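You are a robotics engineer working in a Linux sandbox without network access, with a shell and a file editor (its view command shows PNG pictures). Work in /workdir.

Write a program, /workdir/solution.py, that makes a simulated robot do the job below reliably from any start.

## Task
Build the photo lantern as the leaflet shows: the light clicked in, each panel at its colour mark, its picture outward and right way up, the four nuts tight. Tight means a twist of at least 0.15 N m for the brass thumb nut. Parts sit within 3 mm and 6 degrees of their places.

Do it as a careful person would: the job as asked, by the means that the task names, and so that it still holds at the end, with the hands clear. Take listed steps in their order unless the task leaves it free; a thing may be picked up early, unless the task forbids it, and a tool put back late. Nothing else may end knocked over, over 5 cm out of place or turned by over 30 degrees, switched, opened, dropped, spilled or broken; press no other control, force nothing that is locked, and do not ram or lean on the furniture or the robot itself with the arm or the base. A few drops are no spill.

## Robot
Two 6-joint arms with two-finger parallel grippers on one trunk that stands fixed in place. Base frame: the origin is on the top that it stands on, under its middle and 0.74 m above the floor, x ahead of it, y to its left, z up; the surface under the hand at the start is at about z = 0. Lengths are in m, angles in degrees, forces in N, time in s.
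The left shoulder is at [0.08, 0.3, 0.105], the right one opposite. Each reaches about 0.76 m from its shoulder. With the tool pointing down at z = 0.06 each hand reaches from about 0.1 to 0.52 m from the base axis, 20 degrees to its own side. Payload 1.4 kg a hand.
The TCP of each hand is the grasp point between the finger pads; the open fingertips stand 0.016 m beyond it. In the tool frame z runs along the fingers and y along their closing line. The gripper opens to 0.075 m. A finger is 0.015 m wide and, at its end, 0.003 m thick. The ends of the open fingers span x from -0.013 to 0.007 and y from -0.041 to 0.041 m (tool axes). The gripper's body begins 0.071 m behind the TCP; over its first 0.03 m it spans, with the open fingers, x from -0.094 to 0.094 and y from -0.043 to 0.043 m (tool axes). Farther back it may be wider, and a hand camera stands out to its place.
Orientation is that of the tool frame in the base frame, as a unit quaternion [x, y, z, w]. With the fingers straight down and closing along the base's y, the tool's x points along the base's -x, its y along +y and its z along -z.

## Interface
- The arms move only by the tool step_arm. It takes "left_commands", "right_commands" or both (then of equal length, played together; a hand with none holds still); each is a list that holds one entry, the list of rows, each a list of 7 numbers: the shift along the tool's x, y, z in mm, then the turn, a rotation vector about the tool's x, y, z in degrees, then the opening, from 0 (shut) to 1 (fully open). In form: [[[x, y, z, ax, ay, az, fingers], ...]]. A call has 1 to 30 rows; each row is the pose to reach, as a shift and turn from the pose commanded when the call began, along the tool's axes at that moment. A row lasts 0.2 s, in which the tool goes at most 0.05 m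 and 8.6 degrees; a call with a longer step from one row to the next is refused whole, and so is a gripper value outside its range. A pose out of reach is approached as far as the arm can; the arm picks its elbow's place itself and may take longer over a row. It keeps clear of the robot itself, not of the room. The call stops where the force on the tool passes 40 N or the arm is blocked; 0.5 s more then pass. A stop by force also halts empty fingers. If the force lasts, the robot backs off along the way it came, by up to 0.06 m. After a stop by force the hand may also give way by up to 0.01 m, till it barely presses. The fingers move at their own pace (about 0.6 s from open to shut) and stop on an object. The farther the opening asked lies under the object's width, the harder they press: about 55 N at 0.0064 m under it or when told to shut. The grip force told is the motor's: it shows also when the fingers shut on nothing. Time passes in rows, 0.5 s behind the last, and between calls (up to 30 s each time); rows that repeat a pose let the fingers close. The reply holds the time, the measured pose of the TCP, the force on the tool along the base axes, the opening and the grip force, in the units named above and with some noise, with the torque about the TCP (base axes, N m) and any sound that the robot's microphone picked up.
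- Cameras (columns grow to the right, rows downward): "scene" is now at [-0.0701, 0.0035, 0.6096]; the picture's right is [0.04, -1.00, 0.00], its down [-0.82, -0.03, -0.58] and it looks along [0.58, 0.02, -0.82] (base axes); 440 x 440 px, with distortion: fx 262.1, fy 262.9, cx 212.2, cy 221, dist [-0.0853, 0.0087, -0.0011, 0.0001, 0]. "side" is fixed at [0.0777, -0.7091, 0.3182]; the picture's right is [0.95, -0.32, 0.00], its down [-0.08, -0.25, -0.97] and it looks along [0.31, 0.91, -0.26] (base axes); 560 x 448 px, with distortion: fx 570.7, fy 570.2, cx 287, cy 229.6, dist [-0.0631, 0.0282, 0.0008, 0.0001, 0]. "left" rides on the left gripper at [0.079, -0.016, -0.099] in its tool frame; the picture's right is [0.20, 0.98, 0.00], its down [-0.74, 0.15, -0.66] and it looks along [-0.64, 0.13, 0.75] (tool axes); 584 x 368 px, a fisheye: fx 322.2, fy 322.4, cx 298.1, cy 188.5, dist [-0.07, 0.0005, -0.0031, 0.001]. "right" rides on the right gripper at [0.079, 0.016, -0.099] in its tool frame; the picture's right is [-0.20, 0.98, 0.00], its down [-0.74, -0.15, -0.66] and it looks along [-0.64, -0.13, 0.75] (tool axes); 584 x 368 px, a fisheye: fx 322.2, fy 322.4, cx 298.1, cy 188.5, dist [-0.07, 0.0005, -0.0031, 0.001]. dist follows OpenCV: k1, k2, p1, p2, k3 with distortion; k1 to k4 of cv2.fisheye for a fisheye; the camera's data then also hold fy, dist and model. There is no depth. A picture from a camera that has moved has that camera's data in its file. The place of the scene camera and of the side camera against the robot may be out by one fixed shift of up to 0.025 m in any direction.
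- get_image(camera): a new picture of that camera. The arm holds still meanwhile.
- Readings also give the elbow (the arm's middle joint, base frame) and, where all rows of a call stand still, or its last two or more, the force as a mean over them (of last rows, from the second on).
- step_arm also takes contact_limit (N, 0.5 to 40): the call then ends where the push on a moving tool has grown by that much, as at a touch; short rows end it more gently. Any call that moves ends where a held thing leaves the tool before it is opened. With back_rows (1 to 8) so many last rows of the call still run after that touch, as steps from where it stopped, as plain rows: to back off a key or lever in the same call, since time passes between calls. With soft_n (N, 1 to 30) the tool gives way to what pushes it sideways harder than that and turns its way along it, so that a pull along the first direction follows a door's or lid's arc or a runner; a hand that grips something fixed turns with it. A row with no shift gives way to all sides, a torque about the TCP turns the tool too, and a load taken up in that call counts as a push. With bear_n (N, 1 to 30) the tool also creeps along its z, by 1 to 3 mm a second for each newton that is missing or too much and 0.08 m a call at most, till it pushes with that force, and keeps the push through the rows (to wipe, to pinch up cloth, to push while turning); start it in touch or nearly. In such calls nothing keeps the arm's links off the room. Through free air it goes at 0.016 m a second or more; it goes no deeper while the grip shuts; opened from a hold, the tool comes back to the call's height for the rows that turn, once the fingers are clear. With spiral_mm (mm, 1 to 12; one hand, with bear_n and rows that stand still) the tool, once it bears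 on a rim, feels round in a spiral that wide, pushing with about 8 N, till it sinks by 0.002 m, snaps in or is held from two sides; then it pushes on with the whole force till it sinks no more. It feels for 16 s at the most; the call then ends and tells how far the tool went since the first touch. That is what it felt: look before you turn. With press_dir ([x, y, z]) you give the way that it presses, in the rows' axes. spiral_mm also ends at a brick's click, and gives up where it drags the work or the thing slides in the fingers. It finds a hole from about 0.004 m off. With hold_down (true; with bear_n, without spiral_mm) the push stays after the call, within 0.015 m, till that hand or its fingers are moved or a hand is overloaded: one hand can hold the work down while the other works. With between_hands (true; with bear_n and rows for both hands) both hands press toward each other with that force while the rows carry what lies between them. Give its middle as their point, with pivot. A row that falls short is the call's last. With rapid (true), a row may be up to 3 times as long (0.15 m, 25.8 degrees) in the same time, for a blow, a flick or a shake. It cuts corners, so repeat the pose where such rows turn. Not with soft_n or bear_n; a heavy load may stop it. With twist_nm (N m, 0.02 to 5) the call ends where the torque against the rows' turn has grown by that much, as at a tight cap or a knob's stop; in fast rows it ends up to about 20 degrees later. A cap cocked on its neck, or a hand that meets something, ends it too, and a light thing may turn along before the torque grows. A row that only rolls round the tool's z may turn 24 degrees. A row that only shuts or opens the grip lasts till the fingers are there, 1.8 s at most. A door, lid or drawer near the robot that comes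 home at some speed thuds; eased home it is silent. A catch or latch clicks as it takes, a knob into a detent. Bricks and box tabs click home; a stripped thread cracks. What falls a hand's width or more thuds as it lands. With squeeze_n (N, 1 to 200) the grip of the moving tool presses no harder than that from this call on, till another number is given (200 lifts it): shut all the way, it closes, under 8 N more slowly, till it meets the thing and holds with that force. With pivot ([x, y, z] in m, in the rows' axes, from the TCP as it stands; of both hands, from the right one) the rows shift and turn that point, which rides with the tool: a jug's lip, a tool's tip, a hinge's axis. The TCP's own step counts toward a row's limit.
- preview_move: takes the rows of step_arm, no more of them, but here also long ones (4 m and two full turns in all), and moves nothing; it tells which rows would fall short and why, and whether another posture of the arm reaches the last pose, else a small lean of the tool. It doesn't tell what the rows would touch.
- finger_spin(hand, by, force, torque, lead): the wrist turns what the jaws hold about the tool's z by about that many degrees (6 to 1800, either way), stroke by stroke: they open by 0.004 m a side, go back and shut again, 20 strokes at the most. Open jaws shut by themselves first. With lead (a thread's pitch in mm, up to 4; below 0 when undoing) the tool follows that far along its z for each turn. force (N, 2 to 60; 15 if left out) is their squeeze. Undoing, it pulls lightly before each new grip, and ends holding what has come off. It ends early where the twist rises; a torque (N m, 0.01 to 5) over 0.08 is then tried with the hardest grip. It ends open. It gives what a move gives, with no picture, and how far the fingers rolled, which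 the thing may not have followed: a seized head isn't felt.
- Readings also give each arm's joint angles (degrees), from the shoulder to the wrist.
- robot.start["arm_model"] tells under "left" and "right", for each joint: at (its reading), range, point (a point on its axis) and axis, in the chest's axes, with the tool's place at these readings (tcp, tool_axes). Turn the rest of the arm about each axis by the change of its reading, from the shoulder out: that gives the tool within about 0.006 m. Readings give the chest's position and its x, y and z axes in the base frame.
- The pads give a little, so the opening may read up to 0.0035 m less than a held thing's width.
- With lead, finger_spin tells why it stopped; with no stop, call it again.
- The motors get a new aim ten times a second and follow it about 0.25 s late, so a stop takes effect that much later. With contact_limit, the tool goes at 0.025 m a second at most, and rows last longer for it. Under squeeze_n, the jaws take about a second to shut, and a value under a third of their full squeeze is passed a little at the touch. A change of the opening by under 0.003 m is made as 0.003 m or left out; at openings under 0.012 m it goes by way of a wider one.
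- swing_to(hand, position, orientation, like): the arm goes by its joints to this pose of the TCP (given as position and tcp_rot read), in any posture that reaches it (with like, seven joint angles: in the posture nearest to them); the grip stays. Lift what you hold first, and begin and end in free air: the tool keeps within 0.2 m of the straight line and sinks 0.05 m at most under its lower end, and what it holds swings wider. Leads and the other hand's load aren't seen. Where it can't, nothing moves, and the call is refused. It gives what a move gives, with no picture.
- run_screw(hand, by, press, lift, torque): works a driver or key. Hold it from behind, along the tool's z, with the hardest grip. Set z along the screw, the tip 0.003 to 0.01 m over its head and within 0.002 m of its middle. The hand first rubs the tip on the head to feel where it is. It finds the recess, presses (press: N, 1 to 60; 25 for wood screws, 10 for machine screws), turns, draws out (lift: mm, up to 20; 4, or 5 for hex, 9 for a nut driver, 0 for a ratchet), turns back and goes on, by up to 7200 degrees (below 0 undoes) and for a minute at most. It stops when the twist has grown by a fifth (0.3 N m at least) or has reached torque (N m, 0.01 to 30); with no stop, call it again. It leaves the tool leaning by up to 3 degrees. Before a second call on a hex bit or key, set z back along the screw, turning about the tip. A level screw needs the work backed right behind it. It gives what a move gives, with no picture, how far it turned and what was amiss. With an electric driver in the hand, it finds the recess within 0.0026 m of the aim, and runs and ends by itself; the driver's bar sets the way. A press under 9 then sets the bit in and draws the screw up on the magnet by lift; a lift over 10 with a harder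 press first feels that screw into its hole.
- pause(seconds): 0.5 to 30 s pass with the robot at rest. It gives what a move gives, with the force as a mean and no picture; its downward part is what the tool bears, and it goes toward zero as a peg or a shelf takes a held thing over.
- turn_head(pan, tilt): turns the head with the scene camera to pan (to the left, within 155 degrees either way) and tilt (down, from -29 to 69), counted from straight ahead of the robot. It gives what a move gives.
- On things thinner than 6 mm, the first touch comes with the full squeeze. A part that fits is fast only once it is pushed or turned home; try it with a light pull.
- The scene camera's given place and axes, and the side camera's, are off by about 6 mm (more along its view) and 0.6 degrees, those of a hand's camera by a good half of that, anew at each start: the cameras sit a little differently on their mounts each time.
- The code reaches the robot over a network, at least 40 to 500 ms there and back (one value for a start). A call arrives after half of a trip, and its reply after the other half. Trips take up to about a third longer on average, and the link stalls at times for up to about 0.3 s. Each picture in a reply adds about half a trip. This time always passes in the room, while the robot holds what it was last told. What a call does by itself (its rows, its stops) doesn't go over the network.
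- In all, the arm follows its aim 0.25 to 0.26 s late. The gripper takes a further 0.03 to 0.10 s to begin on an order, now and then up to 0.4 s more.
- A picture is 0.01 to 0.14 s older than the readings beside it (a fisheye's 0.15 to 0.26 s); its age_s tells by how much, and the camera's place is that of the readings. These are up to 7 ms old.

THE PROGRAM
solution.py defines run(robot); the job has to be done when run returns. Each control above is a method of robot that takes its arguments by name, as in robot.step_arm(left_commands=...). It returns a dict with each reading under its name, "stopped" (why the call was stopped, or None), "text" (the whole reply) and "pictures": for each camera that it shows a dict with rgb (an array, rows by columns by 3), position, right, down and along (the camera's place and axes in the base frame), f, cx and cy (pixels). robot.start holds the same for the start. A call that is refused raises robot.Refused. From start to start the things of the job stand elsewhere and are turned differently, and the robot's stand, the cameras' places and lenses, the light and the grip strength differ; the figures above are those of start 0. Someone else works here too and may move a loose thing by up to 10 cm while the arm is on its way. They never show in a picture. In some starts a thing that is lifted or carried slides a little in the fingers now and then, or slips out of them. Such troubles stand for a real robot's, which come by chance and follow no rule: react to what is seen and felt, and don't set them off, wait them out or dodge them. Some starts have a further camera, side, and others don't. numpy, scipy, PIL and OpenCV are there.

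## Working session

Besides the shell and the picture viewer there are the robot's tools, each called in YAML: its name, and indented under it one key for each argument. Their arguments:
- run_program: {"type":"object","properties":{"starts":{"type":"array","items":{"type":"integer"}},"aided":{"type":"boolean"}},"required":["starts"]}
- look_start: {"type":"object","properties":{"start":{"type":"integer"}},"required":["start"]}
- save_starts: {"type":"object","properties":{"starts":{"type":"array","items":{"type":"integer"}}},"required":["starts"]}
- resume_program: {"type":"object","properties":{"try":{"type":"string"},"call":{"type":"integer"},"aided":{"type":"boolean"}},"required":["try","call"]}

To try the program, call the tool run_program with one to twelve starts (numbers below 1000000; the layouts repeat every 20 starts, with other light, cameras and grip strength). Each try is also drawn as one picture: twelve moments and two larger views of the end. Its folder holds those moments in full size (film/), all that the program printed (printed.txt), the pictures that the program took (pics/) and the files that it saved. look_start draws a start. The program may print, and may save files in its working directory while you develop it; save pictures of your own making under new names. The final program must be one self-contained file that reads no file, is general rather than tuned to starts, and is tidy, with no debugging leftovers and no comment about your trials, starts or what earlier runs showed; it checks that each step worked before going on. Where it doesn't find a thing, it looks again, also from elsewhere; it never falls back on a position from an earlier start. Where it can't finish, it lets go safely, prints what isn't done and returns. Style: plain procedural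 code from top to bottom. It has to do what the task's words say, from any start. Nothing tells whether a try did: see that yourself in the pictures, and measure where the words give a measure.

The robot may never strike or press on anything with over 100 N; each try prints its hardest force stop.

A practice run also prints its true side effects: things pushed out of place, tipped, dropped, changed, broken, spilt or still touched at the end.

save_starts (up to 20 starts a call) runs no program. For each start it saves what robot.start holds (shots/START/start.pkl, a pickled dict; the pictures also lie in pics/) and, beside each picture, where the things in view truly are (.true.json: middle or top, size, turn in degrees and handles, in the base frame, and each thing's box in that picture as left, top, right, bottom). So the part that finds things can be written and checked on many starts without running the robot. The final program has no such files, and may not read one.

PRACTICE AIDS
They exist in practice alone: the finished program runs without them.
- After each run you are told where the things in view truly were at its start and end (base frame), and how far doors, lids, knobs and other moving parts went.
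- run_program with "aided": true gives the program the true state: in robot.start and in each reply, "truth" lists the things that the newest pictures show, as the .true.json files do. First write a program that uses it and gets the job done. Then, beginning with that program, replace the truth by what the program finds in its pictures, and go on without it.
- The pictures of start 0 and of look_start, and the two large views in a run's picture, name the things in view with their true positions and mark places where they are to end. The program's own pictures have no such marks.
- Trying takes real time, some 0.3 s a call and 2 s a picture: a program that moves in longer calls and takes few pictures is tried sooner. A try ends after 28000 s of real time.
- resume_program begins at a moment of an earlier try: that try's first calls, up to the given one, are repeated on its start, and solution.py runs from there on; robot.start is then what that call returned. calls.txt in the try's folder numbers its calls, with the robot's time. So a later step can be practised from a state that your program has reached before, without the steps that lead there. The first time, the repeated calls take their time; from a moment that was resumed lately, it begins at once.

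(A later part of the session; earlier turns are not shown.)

View /workdir/runs/041_start262/film.png

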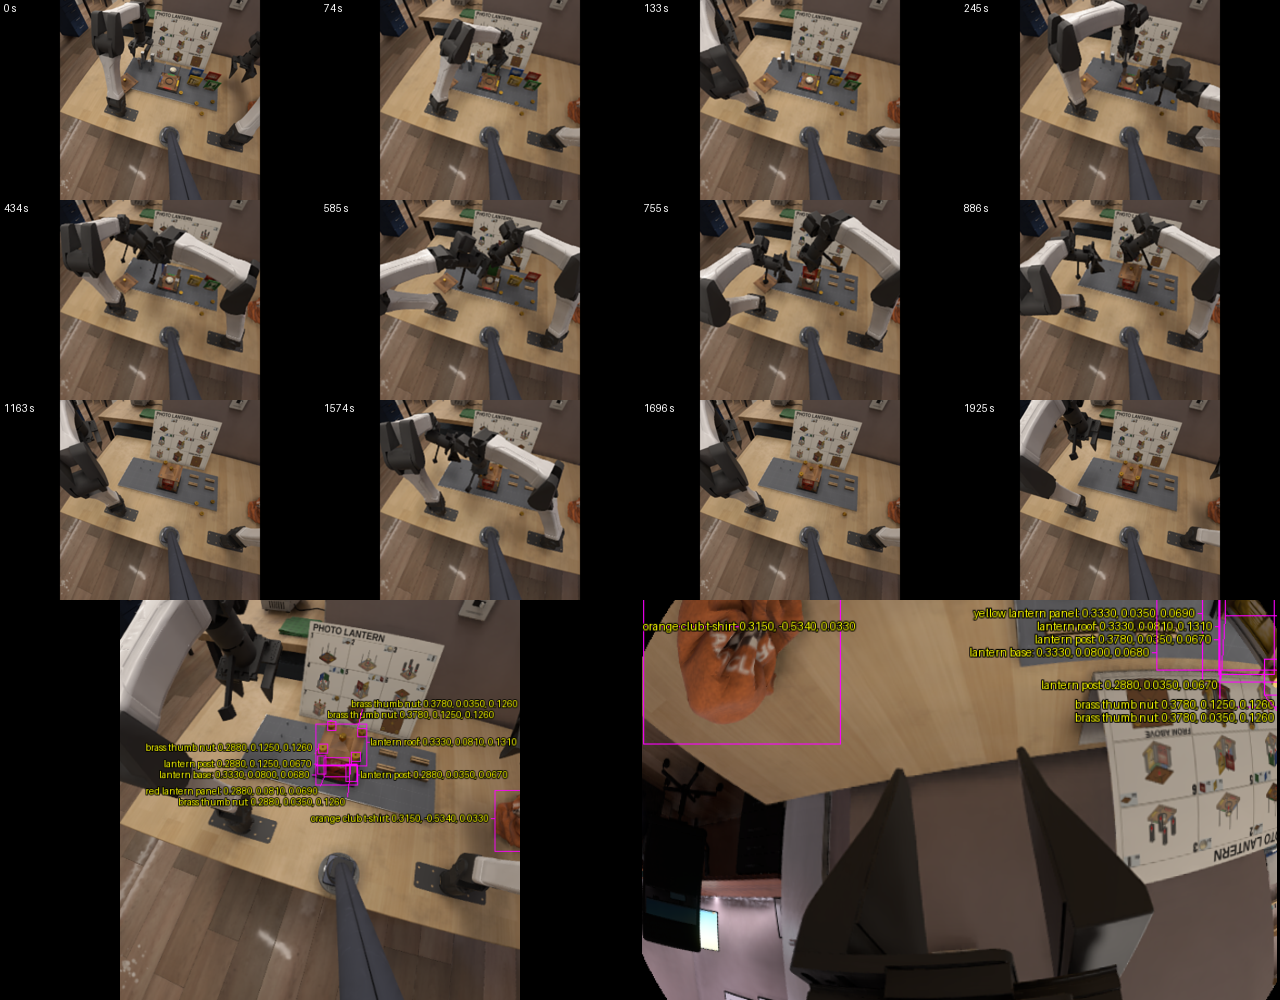

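```bash
cd /workdir; cmp solution.py clean_041.py && echo same; wc -l solution.py; for s in 252 256 261 262 263; do echo == $s; ls runs/041_start$s; cat runs/041_start$s/printed.txt | tail -5; ls runs/041_start$s/pics | grep scene | grep png | tr '\n' ' '; echo; done; echo == 253; ls runs/041_start253/pics | grep scene | grep png | tr '\n' ' '; cat lastpics.py
```

```text
same
3035 solution.py
== 252
calls.txt
film
film.png
pics
printed.txt
solution.py
The lantern is built.
000_scene.png 049_scene.png 104_scene.png 145_scene.png 184_scene.png 226_scene.png 263_scene.png 325_scene.png 389_scene.png 431_scene.png 477_scene.png 478_scene.png 479_scene.png 534_scene.png 621_scene.png 707_scene.png 787_scene.png 
== 256
calls.txt
film
film.png
pics
printed.txt
solution.py
The lantern is built.
000_scene.png 054_scene.png 114_scene.png 160_scene.png 200_scene.png 240_scene.png 281_scene.png 330_scene.png 386_scene.png 431_scene.png 476_scene.png 522_scene.png 611_scene.png 729_scene.png 831_scene.png 845_scene.png 
== 261
calls.txt
film
film.png
pics
printed.txt
solution.py
The lantern is built.
000_scene.png 057_scene.png 119_scene.png 162_scene.png 203_scene.png 251_scene.png 295_scene.png 351_scene.png 416_scene.png 460_scene.png 519_scene.png 540_scene.png 583_scene.png 693_scene.png 788_scene.png 891_scene.png 
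== 262
calls.txt
film
film.png
pics
printed.txt
solution.py
The lantern is built.
000_scene.png 052_scene.png 1022_scene.png 111_scene.png 155_scene.png 197_scene.png 238_scene.png 278_scene.png 358_scene.png 444_scene.png 494_scene.png 561_scene.png 600_scene.png 766_scene.png 850_scene.png 987_scene.png 
== 263
calls.txt
film
film.png
pics
printed.txt
solution.py
The lantern is built.
000_scene.png 056_scene.png 118_scene.png 163_scene.png 204_scene.png 244_scene.png 285_scene.png 350_scene.png 412_scene.png 462_scene.png 520_scene.png 562_scene.png 663_scene.png 771_scene.png 863_scene.png 902_scene.png 933_scene.png 
== 253
000_scene.png 057_scene.png 131_scene.png 173_scene.png 214_scene.png 254_scene.png 296_scene.png 363_scene.png 428_scene.png 472_scene.png 524_scene.png 566_scene.png 695_scene.png 789_scene.png 917_scene.png import sys,glob,cv2,numpy as np
run,n=sys.argv[1],int(sys.argv[2]); off=int(sys.argv[3]) if len(sys.argv)>3 else 0
fs=sorted(f for f in glob.glob(f'/workdir/runs/{run}/pics/*.png'))
fs=fs[len(fs)-n-off:len(fs)-off]; ims=[]
for f in fs:
    im=cv2.imread(f); im=im if 'scene' in f else im[::-1,::-1]; im=cv2.resize(im,(584,368)).copy(); cv2.putText(im,f.split('/')[-1],(5,20),0,.6,(0,255,255),2); ims.append(im)
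while len(ims)%3: ims.append(0*ims[0])
cv2.imwrite('/workdir/view/a.png',np.vstack([np.hstack(ims[i:i+3]) for i in range(0,len(ims),3)]))
```

```bash
cd /workdir; head -c 2500 runs/041_start252/calls.txt; echo; wc -l runs/041_start2*/calls.txt; grep -n "^def " solution.py
```

```text
1 2.0 s step_arm
2 4.1 s step_arm
3 5.6 s step_arm
4 7.7 s step_arm
5 8.2 s preview_move
6 10.7 s step_arm
7 10.9 s get_image
8 11.5 s preview_move
9 14.0 s step_arm
10 14.2 s get_image
11 15.0 s preview_move
12 18.7 s step_arm
13 18.9 s get_image
14 19.5 s preview_move
15 22.0 s step_arm
16 22.1 s get_image
17 22.7 s preview_move
18 25.6 s step_arm
19 26.1 s preview_move
20 29.9 s step_arm
21 30.1 s get_image
22 30.7 s preview_move
23 33.0 s step_arm
24 33.1 s get_image
25 33.4 s get_image
26 34.0 s preview_move
27 37.6 s step_arm
28 37.8 s get_image
29 38.4 s preview_move
30 42.1 s step_arm
31 42.4 s preview_move
32 45.2 s step_arm
33 45.4 s get_image
34 46.1 s preview_move
35 48.0 s step_arm
36 48.2 s get_image
37 49.0 s preview_move
38 51.5 s step_arm
39 51.8 s preview_move
40 55.0 s step_arm
41 55.3 s get_image
42 57.6 s preview_move
43 63.3 s step_arm
44 63.5 s get_image
45 65.8 s preview_move
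46 68.3 s step_arm
47 68.4 s get_image
48 70.0 s step_arm
49 71.5 s step_arm
50 73.2 s step_arm
51 73.3 s get_image
52 75.3 s step_arm
53 77.0 s step_arm
54 77.5 s preview_move
55 81.1 s step_arm
56 81.3 s get_image
57 84.2 s step_arm
58 90.8 s preview_move
59 96.3 s step_arm
60 96.5 s get_image
61 96.7 s get_image
62 100.0 s step_arm
63 102.5 s step_arm
64 102.7 s get_image
65 103.0 s get_image
66 106.4 s step_arm
67 108.9 s step_arm
68 110.8 s step_arm
69 112.1 s step_arm
70 113.4 s step_arm
71 114.9 s step_arm
72 116.0 s step_arm
73 117.9 s step_arm
74 119.2 s step_arm
75 120.6 s step_arm
76 121.9 s step_arm
77 123.5 s step_arm
78 126.3 s step_arm
79 126.5 s get_image
80 126.7 s get_image
81 127.9 s preview_move
82 132.2 s step_arm
83 132.6 s preview_move
84 137.9 s step_arm
85 138.1 s get_image
86 139.5 s preview_move
87 143.0 s step_arm
88 143.2 s get_image
89 144.7 s step_arm
90 146.4 s step_arm
91 148.3 s step_arm
92 148.5 s get_image
93 150.3 s step_arm
94 152.0 s step_arm
95 152.6 s preview_move
96 157.3 s step_arm
97 158.6 s preview_move
98 162.8 s step_arm
99 163.0 s get_image
100 163.3 s get_image
101 166.7 s step_arm
102 169.2 s step_arm
103 169.4 s get_image
104 169.6 s get_image
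105 173.0 s step_arm
106 174.9 s step_arm
107 177.0 s step_arm
108 179.1 s step_arm
109 181.0 s step_arm
110 182.3 s step_arm
111 183.8 s step_arm
112 186.7 s step_arm
113 186.8 s get_image
114 187.1 s get_image
115 187.4 s get_image
116 188.4 s preview_move
117 193.1 s step_arm
118 193.4 s preview_move
119 197.7 s step_arm
120 197.9 s get_image
121 199.1 s preview_move
1
   828 runs/041_start252/calls.txt
   952 runs/041_start253/calls.txt
   843 runs/041_start254/calls.txt
   926 runs/041_start255/calls.txt
   888 runs/041_start256/calls.txt
   817 runs/041_start257/calls.txt
   885 runs/041_start258/calls.txt
   854 runs/041_start259/calls.txt
   930 runs/041_start260/calls.txt
   974 runs/041_start261/calls.txt
  1085 runs/041_start262/calls.txt
  1032 runs/041_start263/calls.txt
 11014 total
15:def rot(v):
20:def rvec(R):
30:def swing(a, b):
36:def pose(p=(0, 0, 0), R=None):
44:def inv(T):
48:def turn(yaw):
52:def nudge(x):
57:def six(T):
61:def carry(T, P):
65:def unit(v):
69:def wrap(angle, period=360.0):
73:def heading(way):
77:def tilt_of(T):
81:def stated_pose(pic):
86:def project(pic, X):
105:def rays(pic, uv):
113:def sample(image, uv):
130:def new_shape():
135:def add_line(shape, a, b, inward=(0, 0, 0), tint=ANY, step=5.0, side=BOTH, margin=0.7):
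145:def add_outline(shape, corners, z, tint=ANY, step=5.0, side=BOTH):
152:def add_circle(shape, x, y, z, r, tint=ANY, n=20, side=BOTH, undercut=0.0):
160:def add_solid(shape, corners):
176:def add_block(shape, corners, z0, z1):
180:def add_barrel(shape, x, y, z0, z1, r, tint=ANY, thin=False):
186:def add_box(shape, corners, z0, z1, tint=ANY, step=6.0):
195:def ring(x, y, r, n=16):
200:def rect(x, y, dx, dy):
204:def pieces(shape, eye):
235:def hidden(points, blockers, margin=0.0, skip=0.0):
252:def in_picture(pic, uv, border=4):
259:def visible_pieces(pic, shape, T, blockers):
271:def colours(pic):
279:def contrast_gain(light):
285:def piece_geometry(pic, E, T):
295:def edge_profiles(pic, E, T, reach):
318:def find_edges(pic, E, T, reach):
332:def edge_maps(pic, blur):
349:def search(views, x, sigma, tries=1500):
383:def fit(views, sigma, start=None, reaches=(4, 3, 2), wide=False):
438:def board_shape():
452:def room_shape():
460:def robot_shape():
468:def base_shape(roofed=False):
489:def light_shape():
501:def post_shape():
524:def panel_shape():
531:def roof_shape():
545:def nut_shape():
572:def kind_of(name):
576:def open_fingers_shape(gap):
591:def finger_shape(side):
601:def wrist_shape():
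608:def camera_shape(y):
615:def joint_shape():
644:def other(hand):
648:def read_pose(reply, hand):
652:def set_up_arms(robot):
669:def chain(hand, q):
681:def jacobian(hand, q, tip=(0, 0, 0)):
687:def difference(T, now):
691:def solve(hand, forward, T, q):
706:def note_joints(hand, q):
712:def note_reply(reply):
728:def take_up_aim(hand):
741:def play(hand, aims, jaws=None, **options):
768:def in_rows(hand, start, aims, shift=40.0, spin=7.5):
780:def lead_along(hand, path):
795:def follow(hand, path, jaws=None):
799:def learn_sag(hand, gain=0.6):
805:def falls_short(hand, aims, gap):
816:def set_jaws(hand, gap, **options):
832:def reset_block(name, sigma):
846:def loosen(name, sigma):
851:def value(name, x=None):
855:def spread(name):
859:def set_up_belief(kit):
869:def from_robot(x=None):
874:def tool_at(hand, q, x=None):
890:def tool(hand, x=None):
894:def mount_of(hand, x=None):
899:def put(name, T, sigma, hand=None, shape=None, middle=None):
910:def holder(name):
914:def along_axes(T, sigma):
920:def doubt_of(name, sigma):
925:def in_holder(name, x=None):
930:def place_of(name, x=None):
935:def in_camera(hand, name, x=None):
941:def arm_parts(hand, q, gap):
950:def blockers_for(hand, q=None):
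964:def all_but(parts, *names):
968:def look(hand):
989:def linearise(measure, names):
1002:def condition(H, S, change, after):
1010:def blocks_between(hand, name):
1017:def match(shots, name):
1039:def sight(pics, name, doubt=None):
1064:def observe(hands, *names, doubt=None):
1079:def facing(yaw, lean=0.0, spin=0.0):
1084:def lifted(T, height):
1088:def foot_of(hand):
1092:def bearing(hand, point):
1097:def nearest_hands(point):
1101:def reach(hand, T, near=None):
1114:def need(hand, T, near=None):
1121:def obstacles(hand, later=()):
1131:def fixtures():
1136:def distance(points, shape):
1140:def room_at(points, name):
1145:def clearance(hand, q, gap, around, close=(), load=True):
1168:def joint_path(hand, q0, q1):
1174:def straight_path(hand, T, step=12.0, start=None):
1186:def glide(hand, T, step=12.0, jaws=None):
1191:def rest_joints(hand):
1196:def raised(hand, q):
1211:def draw_off(hand, rise, jaws=None):
1227:def route(hand, goal, gap):
1263:def load_of(hand):
1267:def come_clear(hand):
1276:def travel(hand, goal, jaws=None, make_way=True):
1293:def rest(hand, aside=0.0, make_way=True):
1301:def view_pose(hand, target, R, away, below=14.0, aside=0.0):
1307:def in_view(hand, q, name):
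1315:def go_and_watch(hand, target, names, later=(), distances=(170, 205, 240, 280, 330)):
1342:def colour_masks(pic):
1352:def mark_score(masks, pixels_of):
1363:def kit_in_scene(pic):
1376:def align_scene(pic):
1386:def spot_base(pic):
1403:def sight_fingers(pic):
1419:def calibrate(hand):
1440:def find_kit(robot):
1485:def table_map(pic, T):
1491:def shifted(image, x, y):
1495:def blob_score(image, radius, around):
1501:def nut_score(red, green, blue):
1506:def light_score(red, green, blue):
1511:def roof_score(red, green, blue):
1529:def ground_at(kind, x, y, margin=0.0):
1536:def ways_to_lie(kind, x, y, yaw):
1544:def put_loose(name, T):
1557:def known_in(T):
1561:def spots_in(pic, T, kind):
1584:def overview():
1592:def survey(name):
1609:def inspect(name, poses, least=0.55):
1636:def view_from(hand, target, aside=0.0):
1649:def find_loose(name):
1673:def face_in(pic, T, blockers):
1681:def pattern_of(pic, uv):
1687:def read_panels():
1711:def changes(pic, before):
1719:def covered(pic, parts):
1727:def carried(poses, points):
1733:def pixels_of(pic, T, poses, points):
1737:def at_pixels(images, uv, *index):
1742:def edge_score(pic, T, free, shape, poses, blur):
1760:def stirred(poses, centre, shift, spin, chance):
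1769:def best_apart(poses, scores, shape, apart, n):
1782:def fallen_poses(kind, gate, ways, views):
1812:def settled(name, T):
1823:def find_fallen(name):
1862:def locate(name, again):
1895:def grip(point, yaw, lean):
1900:def short_of(name, G, distance):
1906:def askew(name, G):
1911:def ease_at(hand, stops, gap, around, close, least):
1927:def clear_of_robot(hand, name, G):
1942:def choose_grip(name, options, fall, close, least=0.25):
1971:def take_hold(hand, name, point):
1991:def pick(hand, name, G):
2035:def holding(name, T):
2040:def check_hold(name):
2046:def measure_held(name, others=()):
2055:def bring(name, goal, height, others, later=()):
2070:def ramp_to(hand, q, gain):
2082:def off_goal(name, T, point=(0, 0, 0)):
2086:def depth_in(name, T, point=(0, 0, 0)):
2092:def sink(name, goal, points, tolerance, depth, others=()):
2117:def wiggle(name, T, size, spin, pivot=(0, 0, 0)):
2129:def enter(name, goal, points, tolerance, depth, enough, others=()):
2146:def lower(name, T):
2160:def press(hand, tip, force, rows=6):
2169:def ease(hand):
2176:def resting(name, R, spot):
2182:def touch_down(name, goal):
2193:def let_go(name, sigma, rise, spare=10.0):
2203:def free_spots(name, hand):
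2216:def tipping_grips(name, change):
2240:def put_down(name, goals=()):
2256:def shove(name):
2290:def stray_grip(name, options, fall):
2300:def set_aside(name):
2314:def take(name, grips_for, fall, close):
2343:def middle_of(name):
2347:def lies_low(name, height):
2353:def flush_with(name, wall, half):
2368:def lever_path(hinge, length, side, lean):
2383:def bear_along(hand, stances):
2391:def choose_wall(name):
2414:def lever_up(name, hand, wall, stance, above):
2455:def flips_of(name):
2460:def note_flipped(name, flip):
2465:def edge_grips(name, edges, depth, tip=0.0):
2473:def cross_grips(name, places, shorts=(0,), roll=0.0):
2480:def fallen_grips(name):
2494:def meeting_point(height):
2498:def likeness(name, pic, T, blockers):
2506:def orient(name):
2523:def hand_over(name, choices):
2554:def pick_fallen(name):
2573:def right_up(name, options, fall, close):
2596:def on_base(T, height=0.0):
2600:def back_off(name, T):
2606:def sits(name, goal, play=2.0):
2623:def fit_light(name, goal):
2644:def click_light(hand, top):
2668:def fit_post(name, goal):
2685:def slots_for(goal):
2698:def stand_and_regrip(name, G):
2730:def take_panel(name, goal, fall, posts):
2743:def fit_panel(name, goal):
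2791:def fit_roof(name, goal):
2815:def at_rod(rod, height, yaw, lean):
2820:def widest_sweep(hand, name, rod):
2835:def arc(hand, rod, height, first, last, step, near):
2843:def stance(hand):
2850:def stroke(hand, rod, height, first, last):
2860:def firm_stroke(hand, rod, first, last, twist):
2872:def set_nut(name, goal):
2898:def nut_height(name, hand):
2905:def tighten(name, rod):
2943:def regroup(name):
2959:def place(name, goal, fit, again):
2977:def insist(name, goal, fit):
2991:def leaflet(panels):
3005:def stand_down():
3022:def run(robot):
```

```bash
cd /workdir; sed -n 1862,1894p solution.py; sed -n 2872,3035p solution.py
cat > /tmp/sheet.py <<'E'
import sys,glob,cv2,numpy as np,os
run=sys.argv[1]; lo,hi=int(sys.argv[2]),int(sys.argv[3]); out=sys.argv[4]; n=int(sys.argv[5]) if len(sys.argv)>5 else 12
fs=sorted((f for f in glob.glob(f'/workdir/runs/{run}/pics/*.png') if lo<=int(os.path.basename(f).split('_')[0])<=hi),key=lambda f:int(os.path.basename(f).split('_')[0]))
print(run,len(fs),[os.path.basename(f)[:-4] for f in fs])
if len(fs)>n: fs=[fs[int(round(i))] for i in np.linspace(0,len(fs)-1,n)]
ims=[]
for f in fs:
    im=cv2.imread(f); im=im if 'scene' in f else im[::-1,::-1]
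    im=cv2.resize(im,(500,330)).copy(); cv2.putText(im,os.path.basename(f),(5,20),0,.6,(0,255,255),2); ims.append(im)
while len(ims)%4: ims.append(0*ims[0])
cv2.imwrite(out,np.vstack([np.hstack(ims[i:i+4]) for i in range(0,len(ims),4)]))
E
python3 /tmp/sheet.py 041_start252 465 500 view/r252.png 12
python3 /tmp/sheet.py 041_start256 825 870 view/r256.png 12
python3 /tmp/sheet.py 041_start261 515 560 view/r261.png 12
python3 /tmp/sheet.py 041_start262 985 1050 view/r262.png 16
python3 /tmp/sheet.py 041_start263 860 960 view/r263.png 20
```

```text
def locate(name, again):
    """Finds a part that isn't where it belongs: where it last was, or else anywhere."""
    stayed = again and name in things
    if stayed and things[name].get("fallen"):
        stayed = inspect(name, [settled(name, place_of(name))], 0.7)
    elif stayed:
        T = place_of(name)
        stayed = inspect(name, [lifted(T, height) for height in (0, 4, 8, 13)], 0.7)
        if not stayed:
            misled.append(np.r_[carry(T, (0, 0, 10))[:2], heading(T[:3, 0]), 0])
    if not stayed and not (find_loose if kind_of(name) in LOOKS else find_fallen)(name):
        things.pop(name, None)
        raise Failed("the %s wasn't found" % name)
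    if kind_of(name) not in LOOKS:
        elsewhere = not stayed and np.abs(difference(place_of(name), link["before"][1])).max() > 20
        things[name]["fallen"] = things[name].get("fallen") or elsewhere or tilt_of(place_of(name)) > 12


# ---------------------------------------------------------------- picking up and fitting in

PAD, TIP = np.array([-2.0, 0.0, 7.5]), np.array([0, 0, FINGER_PROFILE[0, 0]])
# Heights over an opening: to carry a part there, and to line it up.
CARRY, HOVER = 22.0, 3.5
# How far a part may have slid in the fingers, along the tool's axes, and the base in its frame.
SLIDE = np.array([7.0, 0.3, 7.0, 0.5, 7.0, 0.5])
BASE_PLAY = np.array([0.5, 0.5, 0.03, 0.03, 0.03, 0.4])
GROUND = ("board", "room")
# Bearings of a hand's fingers against that of its arm, the best first.
ASIDE = np.array([0, 20, -20, 40, -40, 60, -60, 80, -80, 100, -100])
# The hands and poses with which the part now in work was gripped; a new attempt prefers others.
tried = []


def set_nut(name, goal):
    """Sets a nut on its rod, collar down, and starts it on the thread."""
    entry, rod = ROD_TOP - ROOF_TOP, goal[:2, 3]

    def grips_for(start):
        return [(hand, grip(KNURL, yaw, lean), pose((*rod, ROOF_TOP), turn(bearing(hand, rod) + end - yaw)))
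                for lean in (24, 30, 18, 36, 42, 12) for hand in nearest_hands(start[:3, 3])
                for end in (25, 0, 55) for yaw in bearing(hand, start[:3, 3]) + ASIDE - rvec(start)[2]]

    take(name, grips_for, entry + CARRY, (*LANTERN, "room"))
    hand, goal = holder(name), things[name]["goal"]
    turned = [reach(hand, holding(name, on_base(goal) @ pose(R=turn(-angle))))[0] for angle in (30, 60)]
    bring(name, on_base(goal), entry, ["base", "roof"], turned)
    loosen("base", BASE_PLAY)
    enter(name, lambda: on_base(goal, entry), [(0, 0, 0)], (0.6, 0.6), 7, 2, ["roof"])
    height = place_of(name)[2, 3]
    path = [arms[hand]["goal"]]
    for angle in range(6, 61, 6):
        q, margin = reach(hand, holding(name, on_base(pose((*rod, height - 3), turn(-angle) @ goal[:3, :3]))), path[-1])
        if margin < 2:
            break
        path.append(q)
    follow(hand, path)
    let_go(name, np.ones(6), 26)


def nut_height(name, hand):
    """How far a nut on its rod stands over the roof, seen by the other hand's camera."""
    loosen(name, (0.2, 0.2, 0.7, 0.2, 0.2, 0.1))
    observe([other(hand)], name, "roof")
    return (inv(place_of("roof")) @ place_of(name))[2, 3] - ROOF_PLATE


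def tighten(name, rod):
    """Runs a nut down its rod, stroke by stroke, with the hand that turns it best."""
    near = min(HANDS, key=lambda hand: np.linalg.norm(tool(hand)[:2, 3] - rod))
    sweeps = {hand: widest_sweep(hand, name, rod) for hand in HANDS}
    hand = max(HANDS, key=lambda hand: len(sweeps[hand]) + 4.5 * (hand == near))
    if len(sweeps[hand]) < 5:
        raise Failed("there is no room to turn the %s" % name)
    first, last = sweeps[hand][[0, -1]]
    if hand != near:
        rest(near)
    height = place_of(name)[2, 3]
    travel(hand, at_rod(rod, height + 24, *(first + last) / 2), NUT_WIDTH + 22)
    later = [reach(hand, at_rod(rod, ROOF_TOP, *between))[0] for between in np.linspace(first, last, 5)]
    go_and_watch(other(hand), np.array([*rod, height + 8]), [name, "roof"], later)
    observe(HANDS, name, "roof")
    for above in (10, 0):
        glide(hand, at_rod(rod, height + above, *(first + last) / 2), 6, NUT_WIDTH + 12)
        learn_sag(hand, 0.8)
    drop = PITCH * (first - last)[0] / 360
    twists = []
    for _ in range(6):
        for _ in range(int(max(nut_height(name, hand), 0) / drop + 1.3)):
            stroke(hand, rod, max(place_of(name)[2, 3] - 1.5, ROOF_TOP), first, last)
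            twists.append(arms[hand]["torque"][2])
            things[name]["pose"] = lifted(things[name]["pose"], -min(drop, place_of(name)[2, 3] - ROOF_TOP))
        if nut_height(name, hand) < 0.7 and firm_stroke(hand, rod, first, last, np.median(twists[:8]) + TIGHT):
            break
    else:
        raise Failed("the %s didn't get tight" % name)
    ease(hand)
    set_jaws(hand, NUT_WIDTH + 12)
    draw_off(hand, 24)
    if not sits(name, pose((*rod, ROOF_TOP)), 1.8):
        raise Failed("the %s isn't down on the roof" % name)


# ---------------------------------------------------------------- the job

def regroup(name):
    """After a failure: a part that has left the fingers may be at either end of its way, or else anywhere."""
    if not holder(name):
        return
    try:
        check_hold(name)
        loosen(name, doubt_of(name, SLIDE / 3))
    except Failed:
        spot, thing = place_of(name)[:2, 3], things[name]
        ends = [T for T in (thing["start"], thing.get("goal")) if T is not None and np.hypot(*(spot - T[:2, 3])) < 15]
        if ends:
            put_loose(name, pose((*spot, ends[0][2, 3]), ends[0]))
        else:
            del things[name]


def place(name, goal, fit, again):
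    """Fits a part at its goal, unless it is there already, and checks it."""
    def done():
        seen = sits(name, goal, 3.5 if name in NUTS else 2.0)
        return link["snapped"] if name == "light" else seen

    if not done():
        if not again and name not in loose:
            link["before"] = (survey(name)[0], place_of(name))
        elif not holder(name):
            locate(name, again)
        fit(name, goal)
        if not done():
            raise Failed("the %s doesn't sit in its place" % name)
    if name in loose:
        loose.remove(name)


def insist(name, goal, fit):
    """Does a step, and tries again after a failure."""
    tried.clear()
    misled.clear()
    for attempt in range(6):
        try:
            place(name, goal, fit, attempt > 0)
            return tighten(name, goal[:2, 3]) if name in NUTS else None
        except Failed:
            regroup(name)
            if attempt == 5:
                raise


def leaflet(panels):
    """The steps in their order: the words for each, its part, the part's goal on the base, and how it is done."""
    steps = [("the light", "light", pose((0, 0, LIGHT_SEAT)), fit_light)]
    for n, (k, rod) in enumerate(((1, 3), (2, 0), (0, 2), (3, 1))):
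        steps.append(("post %d" % (n + 1), POSTS[k], pose((*RODS[rod], FLOOR)), fit_post))
    for colour in ("blue", "green", "yellow", "red"):
        goal = pose(R=turn(SIDES[colour])) @ pose((45, 0, BASE_TOP))
        steps.append(("the %s panel" % colour, panels.get(colour), goal, fit_panel))
    steps.append(("the roof", "roof", pose((0, 0, POST_TOP)), fit_roof))
    for n, rod in enumerate(RODS[[0, 3, 1, 2]]):
        steps.append(("nut %d" % (n + 1), NUTS[n], pose((*rod, ROOF_TOP + 3)), set_nut))
    return steps


def stand_down():
    """Sets down what is still held, opens the fingers and parks both arms, as far as that can be done."""
    for hand in HANDS:
        for name in load_of(hand):
            spots = free_spots(name, hand) + free_spots(name, other(hand))
            for goal in [*(resting(name, place_of(name)[:3, :3], spot) for spot in spots), things[name]["start"]]:
                with suppress(Failed):
                    touch_down(name, goal)
                    break
            with suppress(Failed):
                let_go(name, np.full(6, 5.0), 60, 14)
    for hand in HANDS:
        with suppress(Failed):
            set_jaws(hand, max(arms[hand]["jaws"], arms[hand]["gap"] + 10))
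            rest(hand)


def run(robot):
    steps = leaflet({})
    try:
        find_kit(robot)
        loose.extend(["light", "roof", *NUTS])
        steps = leaflet(read_panels())
        while steps:
            insist(*steps[0][1:])
            steps.pop(0)
        print("The lantern is built.")
    except Exception as trouble:
        print("Stopped: %s. Not done: %s." % (trouble, ", ".join(step[0] for step in steps)))
    if "base" in things:
        stand_down()
041_start252 11 ['470_left', '471_right', '472_right', '477_scene', '478_scene', '479_scene', '482_right', '483_right', '488_left', '491_left', '500_left']
041_start256 16 ['825_right', '831_scene', '834_right', '835_right', '840_left', '845_scene', '848_right', '849_right', '852_right', '853_right', '857_right', '864_right', '865_right', '866_left', '869_right', '870_right']
041_start261 8 ['519_scene', '522_left', '528_left', '532_left', '540_scene', '543_left', '550_left', '554_left']
041_start262 17 ['987_scene', '990_right', '996_right', '1000_right', '1001_right', '1009_right', '1015_left', '1016_left', '1022_scene', '1025_right', '1031_right', '1035_right', '1036_right', '1040_right', '1041_right', '1047_right', '1048_right']
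041_start263 19 ['863_scene', '866_right', '867_right', '880_right', '884_right', '888_right', '902_scene', '905_right', '906_right', '913_right', '914_right', '918_right', '919_right', '933_scene', '936_right', '942_right', '946_right', '951_right', '952_right']
```

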